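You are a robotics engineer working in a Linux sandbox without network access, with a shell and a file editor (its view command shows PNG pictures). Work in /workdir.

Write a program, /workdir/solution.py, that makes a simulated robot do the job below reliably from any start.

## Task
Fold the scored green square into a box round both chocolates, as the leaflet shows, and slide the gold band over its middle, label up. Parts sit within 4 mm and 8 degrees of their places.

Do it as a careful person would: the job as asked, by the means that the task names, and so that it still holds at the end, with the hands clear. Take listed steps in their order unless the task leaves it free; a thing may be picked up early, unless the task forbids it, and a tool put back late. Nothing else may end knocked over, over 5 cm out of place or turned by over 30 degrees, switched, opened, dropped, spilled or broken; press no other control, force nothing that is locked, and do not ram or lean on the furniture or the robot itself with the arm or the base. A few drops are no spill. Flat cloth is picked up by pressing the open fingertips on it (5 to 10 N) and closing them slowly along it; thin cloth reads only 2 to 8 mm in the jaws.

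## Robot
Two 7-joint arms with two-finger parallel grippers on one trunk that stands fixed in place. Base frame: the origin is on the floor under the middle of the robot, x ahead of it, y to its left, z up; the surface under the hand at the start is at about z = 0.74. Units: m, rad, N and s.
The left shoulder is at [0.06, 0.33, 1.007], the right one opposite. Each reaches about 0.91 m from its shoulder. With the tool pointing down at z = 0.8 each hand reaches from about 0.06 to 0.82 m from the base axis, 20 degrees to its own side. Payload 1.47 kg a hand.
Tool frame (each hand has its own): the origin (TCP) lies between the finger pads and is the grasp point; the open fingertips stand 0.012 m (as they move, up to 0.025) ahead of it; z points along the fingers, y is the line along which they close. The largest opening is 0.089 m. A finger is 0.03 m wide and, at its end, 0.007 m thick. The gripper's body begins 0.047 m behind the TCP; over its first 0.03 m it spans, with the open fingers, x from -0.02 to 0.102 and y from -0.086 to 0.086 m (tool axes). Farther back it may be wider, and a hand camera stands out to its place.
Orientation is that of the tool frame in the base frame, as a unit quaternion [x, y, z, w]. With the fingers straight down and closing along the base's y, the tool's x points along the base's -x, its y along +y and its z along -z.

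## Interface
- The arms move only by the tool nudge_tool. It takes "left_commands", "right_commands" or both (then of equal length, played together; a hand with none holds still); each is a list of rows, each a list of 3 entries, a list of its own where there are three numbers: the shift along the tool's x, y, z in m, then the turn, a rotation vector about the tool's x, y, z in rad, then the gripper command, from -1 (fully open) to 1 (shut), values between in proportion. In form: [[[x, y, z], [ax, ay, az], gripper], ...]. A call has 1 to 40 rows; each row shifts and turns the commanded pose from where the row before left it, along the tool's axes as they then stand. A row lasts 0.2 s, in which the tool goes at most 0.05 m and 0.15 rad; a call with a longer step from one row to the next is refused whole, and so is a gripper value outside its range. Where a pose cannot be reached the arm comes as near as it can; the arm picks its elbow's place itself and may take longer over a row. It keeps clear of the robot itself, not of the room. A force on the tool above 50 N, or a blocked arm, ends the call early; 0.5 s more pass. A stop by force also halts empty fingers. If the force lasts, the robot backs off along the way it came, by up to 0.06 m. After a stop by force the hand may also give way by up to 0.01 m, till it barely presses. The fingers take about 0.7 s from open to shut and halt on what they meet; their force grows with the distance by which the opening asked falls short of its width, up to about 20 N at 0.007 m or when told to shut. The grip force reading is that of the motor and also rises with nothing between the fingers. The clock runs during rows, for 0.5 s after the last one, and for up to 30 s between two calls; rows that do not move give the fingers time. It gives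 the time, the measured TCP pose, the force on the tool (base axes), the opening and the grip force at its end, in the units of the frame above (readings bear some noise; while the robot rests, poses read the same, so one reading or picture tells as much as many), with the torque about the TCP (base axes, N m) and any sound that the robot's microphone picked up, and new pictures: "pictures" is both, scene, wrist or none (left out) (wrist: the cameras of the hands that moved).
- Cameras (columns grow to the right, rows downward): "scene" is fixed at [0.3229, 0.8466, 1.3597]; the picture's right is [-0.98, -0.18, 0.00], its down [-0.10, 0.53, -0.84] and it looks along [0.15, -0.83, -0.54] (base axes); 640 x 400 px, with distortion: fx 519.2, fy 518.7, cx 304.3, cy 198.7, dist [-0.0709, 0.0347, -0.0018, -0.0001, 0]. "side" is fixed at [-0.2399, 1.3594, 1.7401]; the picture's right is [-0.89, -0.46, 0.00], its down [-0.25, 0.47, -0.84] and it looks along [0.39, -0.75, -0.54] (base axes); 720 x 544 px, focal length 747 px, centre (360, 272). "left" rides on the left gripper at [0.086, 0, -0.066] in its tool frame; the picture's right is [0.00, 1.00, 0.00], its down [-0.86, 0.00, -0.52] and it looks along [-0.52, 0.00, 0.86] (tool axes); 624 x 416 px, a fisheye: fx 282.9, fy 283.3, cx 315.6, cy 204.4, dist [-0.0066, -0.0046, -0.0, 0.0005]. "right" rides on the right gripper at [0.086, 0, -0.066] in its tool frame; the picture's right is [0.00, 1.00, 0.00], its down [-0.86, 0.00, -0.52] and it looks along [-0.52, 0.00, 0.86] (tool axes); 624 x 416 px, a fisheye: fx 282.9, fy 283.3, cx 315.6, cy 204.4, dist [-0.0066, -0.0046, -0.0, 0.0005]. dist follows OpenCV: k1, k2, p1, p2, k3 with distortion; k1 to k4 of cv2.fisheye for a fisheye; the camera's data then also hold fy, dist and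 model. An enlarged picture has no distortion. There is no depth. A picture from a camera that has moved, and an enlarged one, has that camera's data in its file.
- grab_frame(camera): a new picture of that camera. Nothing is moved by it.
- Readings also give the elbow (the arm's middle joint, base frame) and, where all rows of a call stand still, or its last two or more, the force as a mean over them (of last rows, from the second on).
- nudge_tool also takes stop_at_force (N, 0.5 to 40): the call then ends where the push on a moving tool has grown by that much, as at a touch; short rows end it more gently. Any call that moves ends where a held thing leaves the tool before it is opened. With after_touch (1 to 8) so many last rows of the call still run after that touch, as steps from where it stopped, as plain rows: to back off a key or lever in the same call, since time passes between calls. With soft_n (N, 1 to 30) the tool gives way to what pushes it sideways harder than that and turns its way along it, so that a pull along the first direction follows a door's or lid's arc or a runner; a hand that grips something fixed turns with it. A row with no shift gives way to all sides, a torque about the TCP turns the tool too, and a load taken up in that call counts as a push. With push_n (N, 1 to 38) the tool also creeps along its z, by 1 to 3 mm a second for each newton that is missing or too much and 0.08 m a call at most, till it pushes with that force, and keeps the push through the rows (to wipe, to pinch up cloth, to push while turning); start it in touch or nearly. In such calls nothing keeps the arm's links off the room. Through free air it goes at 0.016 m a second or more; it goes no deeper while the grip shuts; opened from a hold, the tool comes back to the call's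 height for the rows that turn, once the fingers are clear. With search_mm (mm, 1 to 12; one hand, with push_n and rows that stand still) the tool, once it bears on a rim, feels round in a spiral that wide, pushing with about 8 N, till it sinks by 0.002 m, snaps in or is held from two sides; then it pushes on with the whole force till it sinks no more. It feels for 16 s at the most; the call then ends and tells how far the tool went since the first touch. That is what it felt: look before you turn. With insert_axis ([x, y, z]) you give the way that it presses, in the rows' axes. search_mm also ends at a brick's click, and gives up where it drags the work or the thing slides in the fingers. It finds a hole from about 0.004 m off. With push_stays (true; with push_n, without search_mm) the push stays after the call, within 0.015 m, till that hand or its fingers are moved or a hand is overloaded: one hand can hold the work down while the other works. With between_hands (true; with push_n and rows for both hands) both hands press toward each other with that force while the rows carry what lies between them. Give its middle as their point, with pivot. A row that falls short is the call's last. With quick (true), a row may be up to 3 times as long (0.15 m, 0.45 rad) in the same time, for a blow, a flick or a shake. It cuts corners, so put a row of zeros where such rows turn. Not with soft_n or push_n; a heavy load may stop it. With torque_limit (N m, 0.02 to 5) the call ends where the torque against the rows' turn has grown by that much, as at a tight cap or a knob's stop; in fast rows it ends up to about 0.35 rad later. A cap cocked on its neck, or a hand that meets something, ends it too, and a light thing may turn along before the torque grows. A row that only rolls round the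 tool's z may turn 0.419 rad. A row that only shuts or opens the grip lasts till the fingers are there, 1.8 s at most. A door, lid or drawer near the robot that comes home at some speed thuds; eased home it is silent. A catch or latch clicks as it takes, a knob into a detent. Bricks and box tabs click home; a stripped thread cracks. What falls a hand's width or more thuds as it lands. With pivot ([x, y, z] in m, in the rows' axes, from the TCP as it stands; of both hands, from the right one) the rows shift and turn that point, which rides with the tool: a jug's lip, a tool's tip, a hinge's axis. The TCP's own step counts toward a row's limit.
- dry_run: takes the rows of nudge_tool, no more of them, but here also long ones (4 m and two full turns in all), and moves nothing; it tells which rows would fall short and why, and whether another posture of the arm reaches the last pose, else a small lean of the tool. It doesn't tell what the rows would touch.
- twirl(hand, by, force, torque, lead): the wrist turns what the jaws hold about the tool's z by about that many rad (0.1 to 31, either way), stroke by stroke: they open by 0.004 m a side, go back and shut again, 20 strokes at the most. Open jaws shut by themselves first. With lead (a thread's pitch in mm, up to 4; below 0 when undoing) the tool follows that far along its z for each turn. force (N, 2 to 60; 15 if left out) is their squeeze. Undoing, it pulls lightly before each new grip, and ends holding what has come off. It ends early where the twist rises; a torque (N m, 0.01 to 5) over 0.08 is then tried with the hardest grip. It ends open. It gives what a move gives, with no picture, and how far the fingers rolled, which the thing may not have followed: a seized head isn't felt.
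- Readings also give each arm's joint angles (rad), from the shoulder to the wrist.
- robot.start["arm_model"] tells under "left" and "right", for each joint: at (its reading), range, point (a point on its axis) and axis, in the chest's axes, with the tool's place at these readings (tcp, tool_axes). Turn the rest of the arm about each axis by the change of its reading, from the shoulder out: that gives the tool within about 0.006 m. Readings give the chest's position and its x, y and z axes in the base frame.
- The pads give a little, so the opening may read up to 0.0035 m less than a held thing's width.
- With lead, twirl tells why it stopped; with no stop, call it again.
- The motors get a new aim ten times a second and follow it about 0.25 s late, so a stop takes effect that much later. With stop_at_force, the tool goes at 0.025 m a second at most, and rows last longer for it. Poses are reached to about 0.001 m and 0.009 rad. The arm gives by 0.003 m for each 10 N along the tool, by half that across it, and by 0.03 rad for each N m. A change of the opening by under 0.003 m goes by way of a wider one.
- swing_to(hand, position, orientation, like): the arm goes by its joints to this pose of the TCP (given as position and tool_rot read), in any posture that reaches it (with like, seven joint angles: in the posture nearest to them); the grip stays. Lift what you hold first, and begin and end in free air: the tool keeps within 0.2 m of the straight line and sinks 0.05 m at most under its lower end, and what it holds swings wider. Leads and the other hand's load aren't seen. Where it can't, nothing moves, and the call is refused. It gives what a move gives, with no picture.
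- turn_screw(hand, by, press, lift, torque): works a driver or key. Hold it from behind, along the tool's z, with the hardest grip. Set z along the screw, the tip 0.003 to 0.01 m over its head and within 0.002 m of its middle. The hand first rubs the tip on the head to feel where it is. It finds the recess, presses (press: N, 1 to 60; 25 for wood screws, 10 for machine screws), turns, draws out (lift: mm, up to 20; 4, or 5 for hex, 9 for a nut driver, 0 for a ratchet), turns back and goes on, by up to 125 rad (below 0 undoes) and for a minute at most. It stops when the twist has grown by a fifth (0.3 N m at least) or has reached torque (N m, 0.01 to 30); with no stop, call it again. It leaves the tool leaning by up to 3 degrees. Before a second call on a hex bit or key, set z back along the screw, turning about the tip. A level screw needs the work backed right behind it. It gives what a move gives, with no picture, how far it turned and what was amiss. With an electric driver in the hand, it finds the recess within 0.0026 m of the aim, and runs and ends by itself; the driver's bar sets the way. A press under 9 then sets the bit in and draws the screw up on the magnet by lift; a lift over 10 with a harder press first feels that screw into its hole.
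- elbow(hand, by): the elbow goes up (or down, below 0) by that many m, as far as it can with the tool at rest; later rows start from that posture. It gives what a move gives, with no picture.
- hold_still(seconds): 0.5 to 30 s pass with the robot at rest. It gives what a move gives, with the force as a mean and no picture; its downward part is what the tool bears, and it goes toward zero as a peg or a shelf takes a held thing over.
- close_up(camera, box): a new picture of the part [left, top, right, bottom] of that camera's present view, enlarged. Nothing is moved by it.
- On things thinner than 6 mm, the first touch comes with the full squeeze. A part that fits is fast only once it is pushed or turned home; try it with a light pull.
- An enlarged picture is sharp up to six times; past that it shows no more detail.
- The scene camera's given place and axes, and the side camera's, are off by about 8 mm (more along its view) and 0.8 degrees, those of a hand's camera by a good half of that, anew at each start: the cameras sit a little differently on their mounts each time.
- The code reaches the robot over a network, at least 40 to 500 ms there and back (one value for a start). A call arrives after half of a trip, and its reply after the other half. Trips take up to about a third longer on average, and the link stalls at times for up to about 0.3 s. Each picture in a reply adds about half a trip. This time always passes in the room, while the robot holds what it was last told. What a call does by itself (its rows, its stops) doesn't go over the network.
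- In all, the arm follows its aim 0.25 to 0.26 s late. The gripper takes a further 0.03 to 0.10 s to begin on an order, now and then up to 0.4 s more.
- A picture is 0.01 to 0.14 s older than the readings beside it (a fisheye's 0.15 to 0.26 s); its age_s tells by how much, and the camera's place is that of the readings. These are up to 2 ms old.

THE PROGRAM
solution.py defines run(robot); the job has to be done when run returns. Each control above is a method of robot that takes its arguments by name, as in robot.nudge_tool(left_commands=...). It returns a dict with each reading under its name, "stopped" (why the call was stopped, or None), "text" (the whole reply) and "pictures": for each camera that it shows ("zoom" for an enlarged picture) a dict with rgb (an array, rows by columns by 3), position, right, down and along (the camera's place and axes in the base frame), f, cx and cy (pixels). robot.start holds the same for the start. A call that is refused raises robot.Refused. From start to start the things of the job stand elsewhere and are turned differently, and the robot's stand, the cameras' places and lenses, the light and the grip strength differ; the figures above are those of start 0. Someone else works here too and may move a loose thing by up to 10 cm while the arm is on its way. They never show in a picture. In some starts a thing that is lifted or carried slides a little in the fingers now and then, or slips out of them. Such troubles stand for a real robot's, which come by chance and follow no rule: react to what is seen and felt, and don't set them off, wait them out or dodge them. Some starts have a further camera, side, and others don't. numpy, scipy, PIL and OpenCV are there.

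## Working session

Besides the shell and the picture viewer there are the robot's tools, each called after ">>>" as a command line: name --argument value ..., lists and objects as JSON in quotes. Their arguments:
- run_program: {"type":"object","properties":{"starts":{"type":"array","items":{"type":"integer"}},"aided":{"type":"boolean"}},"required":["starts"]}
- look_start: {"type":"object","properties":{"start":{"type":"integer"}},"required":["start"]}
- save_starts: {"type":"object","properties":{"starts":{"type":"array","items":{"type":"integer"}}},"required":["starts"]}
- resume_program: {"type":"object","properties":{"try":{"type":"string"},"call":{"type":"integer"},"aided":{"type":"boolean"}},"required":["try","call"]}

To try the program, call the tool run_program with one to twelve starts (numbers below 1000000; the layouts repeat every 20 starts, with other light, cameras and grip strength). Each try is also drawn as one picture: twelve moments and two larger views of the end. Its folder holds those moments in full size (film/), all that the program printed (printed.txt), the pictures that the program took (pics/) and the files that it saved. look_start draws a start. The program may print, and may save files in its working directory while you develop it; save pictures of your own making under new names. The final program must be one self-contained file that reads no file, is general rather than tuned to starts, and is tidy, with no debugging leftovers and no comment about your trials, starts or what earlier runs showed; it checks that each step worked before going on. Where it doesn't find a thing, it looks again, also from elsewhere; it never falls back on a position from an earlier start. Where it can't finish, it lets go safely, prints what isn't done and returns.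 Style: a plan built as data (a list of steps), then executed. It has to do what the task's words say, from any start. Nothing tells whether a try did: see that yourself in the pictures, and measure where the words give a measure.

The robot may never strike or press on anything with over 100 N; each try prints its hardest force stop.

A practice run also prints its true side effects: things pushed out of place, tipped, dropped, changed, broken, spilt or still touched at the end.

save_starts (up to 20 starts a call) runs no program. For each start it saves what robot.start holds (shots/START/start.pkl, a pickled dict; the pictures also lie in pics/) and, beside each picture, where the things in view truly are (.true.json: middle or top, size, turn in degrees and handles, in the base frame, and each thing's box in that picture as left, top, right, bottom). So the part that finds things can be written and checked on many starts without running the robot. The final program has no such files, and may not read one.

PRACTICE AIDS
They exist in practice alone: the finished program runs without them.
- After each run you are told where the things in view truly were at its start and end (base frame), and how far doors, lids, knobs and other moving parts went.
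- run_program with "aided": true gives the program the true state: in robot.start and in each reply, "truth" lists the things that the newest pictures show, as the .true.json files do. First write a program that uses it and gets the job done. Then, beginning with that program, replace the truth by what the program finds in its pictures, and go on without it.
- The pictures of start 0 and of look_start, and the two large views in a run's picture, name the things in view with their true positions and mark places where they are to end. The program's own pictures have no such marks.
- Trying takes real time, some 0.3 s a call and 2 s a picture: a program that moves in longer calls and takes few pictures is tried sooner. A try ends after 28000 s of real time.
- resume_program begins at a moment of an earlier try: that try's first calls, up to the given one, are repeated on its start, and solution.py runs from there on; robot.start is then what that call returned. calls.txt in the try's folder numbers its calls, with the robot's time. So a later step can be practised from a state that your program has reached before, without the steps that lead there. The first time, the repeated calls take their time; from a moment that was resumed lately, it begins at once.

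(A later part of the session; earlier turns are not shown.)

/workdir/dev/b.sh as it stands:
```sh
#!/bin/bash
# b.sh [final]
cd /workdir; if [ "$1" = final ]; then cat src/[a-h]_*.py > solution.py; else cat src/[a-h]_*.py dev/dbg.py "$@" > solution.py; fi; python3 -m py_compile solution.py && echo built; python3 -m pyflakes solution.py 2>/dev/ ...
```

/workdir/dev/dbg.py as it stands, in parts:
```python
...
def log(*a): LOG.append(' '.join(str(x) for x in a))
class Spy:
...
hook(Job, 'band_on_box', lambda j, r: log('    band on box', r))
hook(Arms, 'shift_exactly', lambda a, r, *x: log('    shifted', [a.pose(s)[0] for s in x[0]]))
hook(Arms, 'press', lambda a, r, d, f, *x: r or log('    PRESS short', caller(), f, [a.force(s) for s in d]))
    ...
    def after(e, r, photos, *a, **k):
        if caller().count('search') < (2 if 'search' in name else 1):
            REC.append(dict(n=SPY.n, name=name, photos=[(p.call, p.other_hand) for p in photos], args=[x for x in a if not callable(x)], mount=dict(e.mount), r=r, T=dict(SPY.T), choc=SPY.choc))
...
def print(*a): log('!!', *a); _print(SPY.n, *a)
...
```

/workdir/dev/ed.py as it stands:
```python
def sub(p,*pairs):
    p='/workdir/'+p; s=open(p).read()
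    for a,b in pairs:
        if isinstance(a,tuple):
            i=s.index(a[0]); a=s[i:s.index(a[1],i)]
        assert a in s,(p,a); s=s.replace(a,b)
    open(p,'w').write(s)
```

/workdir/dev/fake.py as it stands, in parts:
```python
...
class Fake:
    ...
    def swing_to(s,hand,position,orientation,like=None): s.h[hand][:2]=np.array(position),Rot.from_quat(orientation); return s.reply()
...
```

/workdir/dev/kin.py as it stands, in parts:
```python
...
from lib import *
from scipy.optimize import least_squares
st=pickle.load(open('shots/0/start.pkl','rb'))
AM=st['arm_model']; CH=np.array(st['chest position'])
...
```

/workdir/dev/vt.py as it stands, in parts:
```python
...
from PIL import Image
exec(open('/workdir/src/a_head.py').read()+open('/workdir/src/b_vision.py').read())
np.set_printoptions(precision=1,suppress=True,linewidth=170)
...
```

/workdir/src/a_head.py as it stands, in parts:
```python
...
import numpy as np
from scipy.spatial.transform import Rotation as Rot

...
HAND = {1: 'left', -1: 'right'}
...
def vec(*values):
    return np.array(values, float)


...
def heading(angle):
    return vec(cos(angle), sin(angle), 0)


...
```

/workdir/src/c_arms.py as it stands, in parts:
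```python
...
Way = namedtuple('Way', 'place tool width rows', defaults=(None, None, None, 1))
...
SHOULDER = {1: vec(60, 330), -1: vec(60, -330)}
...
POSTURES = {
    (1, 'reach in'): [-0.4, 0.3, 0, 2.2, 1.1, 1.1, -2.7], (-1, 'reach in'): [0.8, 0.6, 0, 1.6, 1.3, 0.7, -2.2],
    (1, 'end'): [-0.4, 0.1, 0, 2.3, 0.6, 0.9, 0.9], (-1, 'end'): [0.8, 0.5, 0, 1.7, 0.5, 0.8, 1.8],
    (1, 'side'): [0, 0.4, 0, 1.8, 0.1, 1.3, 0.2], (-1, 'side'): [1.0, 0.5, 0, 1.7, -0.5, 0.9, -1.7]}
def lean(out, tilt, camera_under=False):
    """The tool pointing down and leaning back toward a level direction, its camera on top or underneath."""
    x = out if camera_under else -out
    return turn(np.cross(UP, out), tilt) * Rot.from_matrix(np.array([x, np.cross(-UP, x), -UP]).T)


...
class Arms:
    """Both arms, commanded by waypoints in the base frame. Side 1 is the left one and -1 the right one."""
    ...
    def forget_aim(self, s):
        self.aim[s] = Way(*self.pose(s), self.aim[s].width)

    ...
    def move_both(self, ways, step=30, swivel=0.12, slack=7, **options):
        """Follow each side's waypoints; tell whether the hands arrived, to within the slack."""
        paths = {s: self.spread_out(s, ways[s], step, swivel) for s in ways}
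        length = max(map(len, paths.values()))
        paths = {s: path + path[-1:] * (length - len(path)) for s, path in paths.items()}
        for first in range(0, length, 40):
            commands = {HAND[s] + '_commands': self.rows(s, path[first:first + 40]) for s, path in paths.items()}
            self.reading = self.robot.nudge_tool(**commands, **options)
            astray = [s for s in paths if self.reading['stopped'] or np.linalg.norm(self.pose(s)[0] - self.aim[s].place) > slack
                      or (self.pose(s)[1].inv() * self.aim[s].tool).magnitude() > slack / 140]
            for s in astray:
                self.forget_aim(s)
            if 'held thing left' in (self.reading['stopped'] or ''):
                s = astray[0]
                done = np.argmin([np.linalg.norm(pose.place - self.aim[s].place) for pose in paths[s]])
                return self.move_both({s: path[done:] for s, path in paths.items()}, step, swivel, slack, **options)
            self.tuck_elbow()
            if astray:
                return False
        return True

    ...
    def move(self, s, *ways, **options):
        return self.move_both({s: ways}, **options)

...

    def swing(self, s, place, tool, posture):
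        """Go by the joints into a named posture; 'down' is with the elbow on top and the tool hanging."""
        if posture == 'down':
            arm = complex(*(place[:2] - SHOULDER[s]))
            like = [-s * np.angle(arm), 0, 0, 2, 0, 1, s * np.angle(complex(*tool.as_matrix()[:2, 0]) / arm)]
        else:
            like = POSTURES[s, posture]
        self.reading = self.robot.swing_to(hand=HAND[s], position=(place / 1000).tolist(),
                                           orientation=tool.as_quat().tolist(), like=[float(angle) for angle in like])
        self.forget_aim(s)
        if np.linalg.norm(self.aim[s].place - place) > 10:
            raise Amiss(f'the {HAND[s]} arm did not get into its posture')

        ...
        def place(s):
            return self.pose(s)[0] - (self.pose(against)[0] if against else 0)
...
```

>>> run_program --starts '[8,12,15]' --aided true

```text
start 8: the program crashed; ended at 760 s after 447 calls; force stops 0; side effects: swap card back is still touched; swap card front is still touched; swap band is still touched; picture: runs/032_start8/film.png
truly, at the start (base frame, m): scored green square middle [0.493, 0.22, 0.741], turned -122.0 degrees; gold paper band middle [0.605, 0.116, 0.761], turned -39.0 degrees; round chocolate middle [0.445, 0.052, 0.755], turned 18.0 degrees; round chocolate middle [0.596, 0.371, 0.749], turned 99.0 degrees; scored green square left point middle [0.536, 0.289, 0.749], turned to 16.0 degrees (shut 90.0, open 0.0); scored green square left front tab middle [0.489, 0.288, 0.746], turned to 22.0 degrees (shut 90.0, open 0.0); scored green square left wall middle [0.523, 0.269, 0.743], turned to 8.9 degrees (shut 90.0, open 0.0); swap trimmings board middle [0.488, 0.026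, 0.743], turned -105.0 degrees; scored green square front point middle [0.431, 0.259, 0.751], turned to 16.0 degrees (shut 86.0, open 0.0); scored green square left back tab middle [0.555, 0.247, 0.746], turned to 22.0 degrees (shut 90.0, open 0.0); scored green square front wall middle [0.454, 0.244, 0.743], turned to 9.0 degrees (shut 90.0, open 0.0); scored green square right point middle [0.45, 0.151, 0.749], turned to 16.0 degrees (shut 90.0, open 0.0); scored green square right back tab middle [0.496, 0.153, 0.746], turned to 22.0 degrees (shut 90.0, open 0.0); scored green square back wall middle [0.532, 0.196, 0.743], turned to 9.0 degrees (shut 90.0, open 0.0); scored green square right front tab middle [0.431, 0.193, 0.746], turned to 22.0 degrees (shut 90.0, open 0.0); scored green square back point middle [0.555, 0.182, 0.751], turned to 16.0 degrees (shut 90.0, open 0.0)
truly, at the end (base frame, m): scored green square middle [0.419, 0.311, 0.745], turned -79.0 degrees; gold paper band middle [0.419, 0.315, 0.76], turned -80.0 degrees; round chocolate middle [0.421, 0.29, 0.757], turned 41.0 degrees; round chocolate middle [0.414, 0.331, 0.753], turned 54.0 degrees; scored green square left point middle [0.412, 0.345, 0.768], turned to 88.2 degrees (shut 90.0, open 0.0); scored green square left wall middle [0.41, 0.356, 0.754], turned to 92.1 degrees (shut 90.0, open 0.0); scored green square back point middle [0.434, 0.317, 0.773], turned to 87.4 degrees (shut 90.0, open 0.0); scored green square front point middle [0.403, 0.311, 0.773], turned to 89.6 degrees (shut 86.0, open 0.0); scored green square right point middle [0.425, 0.283, 0.774], turned to 84.2 degrees (shut 90.0, open 0.0); scored green square back wall middle [0.45, 0.318, 0.759], turned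 to 91.6 degrees (shut 90.0, open 0.0); scored green square front wall middle [0.388, 0.306, 0.759], turned to 91.5 degrees (shut 90.0, open 0.0); scored green square right wall middle [0.427, 0.27, 0.762], turned to 95.9 degrees (shut 90.0, open 0.0); scored green square left back tab middle [0.439, 0.353, 0.753], turned to 111.9 degrees (shut 90.0, open 0.0); scored green square left front tab middle [0.385, 0.342, 0.753], turned to 109.4 degrees (shut 90.0, open 0.0); scored green square right back tab middle [0.452, 0.282, 0.759], turned to 111.5 degrees (shut 90.0, open 0.0); scored green square right front tab middle [0.399, 0.272, 0.759], turned to 109.1 degrees (shut 90.0, open 0.0)
truly, parts that move: scored green square left point turns from 90 (shut) to 0 (open) degrees: 16 at the start, 16 to 107.8 on the way, 88.2 at the end; scored green square left front tab turns from 90 (shut) to 0 (open) degrees: 22 at the start, 22 to 144.2 on the way, 109.4 at the end; scored green square left wall turns from 90 (shut) to 0 (open) degrees: 8.9 at the start, 3.4 to 96.6 on the way, 92.1 at the end; scored green square front point turns from 86 (shut) to 0 (open) degrees: 16 at the start, -5.4 to 91 on the way, 89.6 at the end; scored green square left back tab turns from 90 (shut) to 0 (open) degrees: 22 at the start, 22 to 140 on the way, 111.9 at the end; scored green square front wall turns from 90 (shut) to 0 (open) degrees: 9 at the start, 0 to 134.1 on the way, 91.5 at the end; scored green square right point turns from 90 (shut) to 0 (open) degrees: 16 at the start, 16 to 107.9 on the way, 84.2 at the end; scored green square right back tab turns from 90 (shut) to 0 (open) degrees: 22 at the start, 22 to 140 on the way, 111.5 at the end
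Traceback (most recent call last):
  File "solution.py", line 1413, in run
    try: _run(SPY)
         ~~~~^^^^^
  File "solution.py", line 1332, in run
    if not attempt(job, step):
           ~~~~~~~^^^^^^^^^^^
  File "solution.py", line 1409, in attempt
    log(f'== {step.name} (call {SPY.n}, {SPY.t:.0f} s)'); return _attempt(job, step)
                                                                 ~~~~~~~~^^^^^^^^^^^
  File "solution.py", line 1322, in attempt
    step.action(job, *step.arguments)
    ~~~~~~~~~~~^^^^^^^^^^^^^^^^^^^^^^
  File "solution.py", line 1193, in slide_band
    self.centre_band()
    ~~~~~~~~~~~~~~~~^^
  File "solution.py", line 1202, in centre_band
    self.arms.shift_exactly({-1: shift}, 0.5, against=1)
    ~~~~~~~~~~~~~~~~~~~~~~~^^^^^^^^^^^^^^^^^^^^^^^^^^^^^
  File "solution.py", line 1375, in w
    r = old(self, *a, **k); after(self, r, *a, **k); return r
                            ~~~~~^^^^^^^^^^^^^^^^^^
TypeError: <lambda>() got an unexpected keyword argument 'against'

start 12: the program crashed; ended at 854 s after 465 calls; force stops 0; side effects: swap card back is still touched; swap card front is still touched; swap band is still touched; picture: runs/032_start12/film.png
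truly, at the start (base frame, m): scored green square middle [0.469, 0.272, 0.741], turned 178.0 degrees; gold paper band middle [0.385, 0.052, 0.763], turned 134.0 degrees; round chocolate middle [0.397, -0.116, 0.755], turned -151.0 degrees; round chocolate middle [0.509, 0.139, 0.749], turned -58.0 degrees; swap trimmings board middle [0.425, -0.05, 0.743], turned -96.0 degrees; scored green square right point middle [0.388, 0.275, 0.749], turned to 16.0 degrees (shut 90.0, open 0.0); scored green square right front tab middle [0.415, 0.312, 0.746], turned to 22.0 degrees (shut 90.0, open 0.0); scored green square right wall middle [0.411, 0.274, 0.743], turned to 8.9 degrees (shut 90.0, open 0.0); scored green square right back tab middle [0.412, 0.235, 0.746], turned to 22.0 degrees (shut 90.0, open 0.0); scored green square back point middle [0.466, 0.199, 0.751], turned to 16.0 degrees (shut 90.0, open 0.0); scored green square front point middle [0.472, 0.344, 0.751], turned to 16.0 degrees (shut 86.0, open 0.0); scored green square front wall middle [0.471, 0.317, 0.743], turned to 9.0 degrees (shut 90.0, open 0.0); scored green square back wall middle [0.467, 0.226, 0.743], turned to 9.0 degrees (shut 90.0, open 0.0); scored green square left front tab middle [0.526, 0.308, 0.746], turned to 22.0 degrees (shut 90.0, open 0.0); scored green square left back tab middle [0.523, 0.231, 0.746], turned to 22.0 degrees (shut 90.0, open 0.0); scored green square left wall middle [0.527, 0.269, 0.743], turned to 8.9 degrees (shut 90.0, open 0.0)
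truly, at the end (base frame, m): scored green square middle [0.42, 0.312, 0.743], turned 108.0 degrees; gold paper band middle [0.42, 0.314, 0.759], turned 106.0 degrees; round chocolate middle [0.425, 0.291, 0.754], turned -126.0 degrees; round chocolate middle [0.412, 0.332, 0.752], turned -70.0 degrees; scored green square left point middle [0.429, 0.284, 0.771], turned to 82.7 degrees (shut 90.0, open 0.0); scored green square right point middle [0.41, 0.343, 0.768], turned to 83.5 degrees (shut 90.0, open 0.0); scored green square right wall middle [0.406, 0.354, 0.754], turned to 95.1 degrees (shut 90.0, open 0.0); scored green square front point middle [0.435, 0.318, 0.772], turned to 84.4 degrees (shut 86.0, open 0.0); scored green square back point middle [0.404, 0.309, 0.771], turned to 88.0 degrees (shut 90.0, open 0.0); scored green square left wall middle [0.433, 0.271, 0.758], turned to 95.8 degrees (shut 90.0, open 0.0); scored green square front wall middle [0.45, 0.322, 0.757], turned to 91.6 degrees (shut 90.0, open 0.0); scored green square left front tab middle [0.456, 0.287, 0.755], turned to 112.3 degrees (shut 90.0, open 0.0); scored green square back wall middle [0.389, 0.303, 0.757], turned to 91.6 degrees (shut 90.0, open 0.0); scored green square right front tab middle [0.435, 0.355, 0.752], turned to 112.4 degrees (shut 90.0, open 0.0); scored green square left back tab middle [0.404, 0.27, 0.755], turned to 110.9 degrees (shut 90.0, open 0.0); scored green square right back tab middle [0.383, 0.339, 0.752], turned to 110.9 degrees (shut 90.0, open 0.0)
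truly, parts that move: scored green square right point turns from 90 (shut) to 0 (open) degrees: 16 at the start, 16 to 109.8 on the way, 83.5 at the end; scored green square right front tab turns from 90 (shut) to 0 (open) degrees: 22 at the start, 22 to 141.9 on the way, 112.4 at the end; scored green square right wall turns from 90 (shut) to 0 (open) degrees: 8.9 at the start, 0 to 96.2 on the way, 95.1 at the end; scored green square right back tab turns from 90 (shut) to 0 (open) degrees: 22 at the start, 22 to 139.4 on the way, 110.9 at the end; scored green square back point turns from 90 (shut) to 0 (open) degrees: 16 at the start, -6.2 to 91.2 on the way, 88 at the end; scored green square front point turns from 86 (shut) to 0 (open) degrees: 16 at the start, -5.9 to 88.1 on the way, 84.4 at the end; scored green square front wall turns from 90 (shut) to 0 (open) degrees: 9 at the start, 1.8 to 131.4 on the way, 91.6 at the end; scored green square back wall turns from 90 (shut) to 0 (open) degrees: 9 at the start, 1.8 to 130.4 on the way, 91.6 at the end
Traceback (most recent call last):
  File "solution.py", line 1413, in run
    try: _run(SPY)
         ~~~~^^^^^
  File "solution.py", line 1332, in run
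    if not attempt(job, step):
           ~~~~~~~^^^^^^^^^^^
  File "solution.py", line 1409, in attempt
    log(f'== {step.name} (call {SPY.n}, {SPY.t:.0f} s)'); return _attempt(job, step)
                                                                 ~~~~~~~~^^^^^^^^^^^
  File "solution.py", line 1322, in attempt
    step.action(job, *step.arguments)
    ~~~~~~~~~~~^^^^^^^^^^^^^^^^^^^^^^
  File "solution.py", line 1193, in slide_band
    self.centre_band()
    ~~~~~~~~~~~~~~~~^^
  File "solution.py", line 1202, in centre_band
    self.arms.shift_exactly({-1: shift}, 0.5, against=1)
    ~~~~~~~~~~~~~~~~~~~~~~~^^^^^^^^^^^^^^^^^^^^^^^^^^^^^
  File "solution.py", line 1375, in w
    r = old(self, *a, **k); after(self, r, *a, **k); return r
                            ~~~~~^^^^^^^^^^^^^^^^^^
TypeError: <lambda>() got an unexpected keyword argument 'against'

start 15: the program crashed; ended at 800 s after 457 calls; force stops 0; side effects: swap card back is still touched; swap card front is still touched; swap band is still touched; picture: runs/032_start15/film.png
truly, at the start (base frame, m): scored green square middle [0.519, 0.09, 0.741], turned 100.0 degrees; gold paper band middle [0.389, -0.268, 0.762], turned -34.0 degrees; round chocolate middle [0.611, -0.074, 0.749], turned 80.0 degrees; round chocolate middle [0.422, -0.119, 0.755], turned 102.0 degrees; scored green square back point middle [0.447, 0.077, 0.751], turned to 16.0 degrees (shut 90.0, open 0.0); scored green square right back tab middle [0.471, 0.138, 0.746], turned to 22.0 degrees (shut 90.0, open 0.0); scored green square back wall middle [0.474, 0.082, 0.743], turned to 9.0 degrees (shut 90.0, open 0.0); scored green square right point middle [0.505, 0.17, 0.749], turned to 16.0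 degrees (shut 90.0, open 0.0); scored green square right wall middle [0.509, 0.147, 0.743], turned to 8.9 degrees (shut 90.0, open 0.0); scored green square left back tab middle [0.491, 0.029, 0.746], turned to 22.0 degrees (shut 90.0, open 0.0); scored green square right front tab middle [0.547, 0.152, 0.746], turned to 22.0 degrees (shut 90.0, open 0.0); scored green square left wall middle [0.53, 0.033, 0.743], turned to 8.9 degrees (shut 90.0, open 0.0); scored green square front wall middle [0.564, 0.099, 0.743], turned to 9.0 degrees (shut 90.0, open 0.0); scored green square left point middle [0.534, 0.011, 0.749], turned to 16.0 degrees (shut 90.0, open 0.0); scored green square front point middle [0.591, 0.103, 0.751], turned to 16.0 degrees (shut 86.0, open 0.0); scored green square left front tab middle [0.567, 0.043, 0.746], turned to 22.0 degrees (shut 90.0, open 0.0)
truly, at the end (base frame, m): scored green square middle [0.419, 0.308, 0.742], turned 103.0 degrees; gold paper band middle [0.419, 0.31, 0.758], turned -78.0 degrees; round chocolate middle [0.414, 0.326, 0.751], turned 36.0 degrees; round chocolate middle [0.424, 0.286, 0.752], turned 124.0 degrees; scored green square left point middle [0.426, 0.279, 0.769], turned to 82.1 degrees (shut 90.0, open 0.0); scored green square right point middle [0.412, 0.34, 0.767], turned to 85.8 degrees (shut 90.0, open 0.0); scored green square right wall middle [0.409, 0.352, 0.754], turned to 92.3 degrees (shut 90.0, open 0.0); scored green square front point middle [0.435, 0.312, 0.771], turned to 83.0 degrees (shut 86.0, open 0.0); scored green square back point middle [0.403, 0.305, 0.77], turned to 87.3 degrees (shut 90.0, open 0.0); scored green square left wall middle [0.429, 0.266, 0.756], turned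 to 95.8 degrees (shut 90.0, open 0.0); scored green square right front tab middle [0.437, 0.35, 0.751], turned to 111.6 degrees (shut 90.0, open 0.0); scored green square right back tab middle [0.384, 0.338, 0.752], turned to 110.7 degrees (shut 90.0, open 0.0); scored green square front wall middle [0.45, 0.315, 0.756], turned to 91.6 degrees (shut 90.0, open 0.0); scored green square back wall middle [0.388, 0.301, 0.756], turned to 91.6 degrees (shut 90.0, open 0.0); scored green square left front tab middle [0.453, 0.28, 0.753], turned to 111.3 degrees (shut 90.0, open 0.0); scored green square left back tab middle [0.4, 0.267, 0.753], turned to 110.4 degrees (shut 90.0, open 0.0)
truly, parts that move: scored green square back point turns from 90 (shut) to 0 (open) degrees: 16 at the start, -12.7 to 89.9 on the way, 87.3 at the end; scored green square right back tab turns from 90 (shut) to 0 (open) degrees: 22 at the start, 22 to 145.5 on the way, 110.7 at the end; scored green square back wall turns from 90 (shut) to 0 (open) degrees: 9 at the start, 2.7 to 135.1 on the way, 91.6 at the end; scored green square right point turns from 90 (shut) to 0 (open) degrees: 16 at the start, 16 to 111.7 on the way, 85.8 at the end; scored green square right wall turns from 90 (shut) to 0 (open) degrees: 8.9 at the start, 0 to 96.1 on the way, 92.3 at the end; scored green square left back tab turns from 90 (shut) to 0 (open) degrees: 22 at the start, 22 to 145.9 on the way, 110.4 at the end; scored green square right front tab turns from 90 (shut) to 0 (open) degrees: 22 at the start, 22 to 145.3 on the way, 111.6 at the end; scored green square left wall turns from 90 (shut) to 0 (open) degrees: 8.9 at the start, 5.3 to 96.3 on the way, 95.8 at the end
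Traceback (most recent call last):
  File "solution.py", line 1413, in run
    try: _run(SPY)
         ~~~~^^^^^
  File "solution.py", line 1332, in run
    if not attempt(job, step):
           ~~~~~~~^^^^^^^^^^^
  File "solution.py", line 1409, in attempt
    log(f'== {step.name} (call {SPY.n}, {SPY.t:.0f} s)'); return _attempt(job, step)
                                                                 ~~~~~~~~^^^^^^^^^^^
  File "solution.py", line 1322, in attempt
    step.action(job, *step.arguments)
    ~~~~~~~~~~~^^^^^^^^^^^^^^^^^^^^^^
  File "solution.py", line 1193, in slide_band
    self.centre_band()
    ~~~~~~~~~~~~~~~~^^
  File "solution.py", line 1202, in centre_band
    self.arms.shift_exactly({-1: shift}, 0.5, against=1)
    ~~~~~~~~~~~~~~~~~~~~~~~^^^^^^^^^^^^^^^^^^^^^^^^^^^^^
  File "solution.py", line 1375, in w
    r = old(self, *a, **k); after(self, r, *a, **k); return r
                            ~~~~~^^^^^^^^^^^^^^^^^^
TypeError: <lambda>() got an unexpected keyword argument 'against'
```

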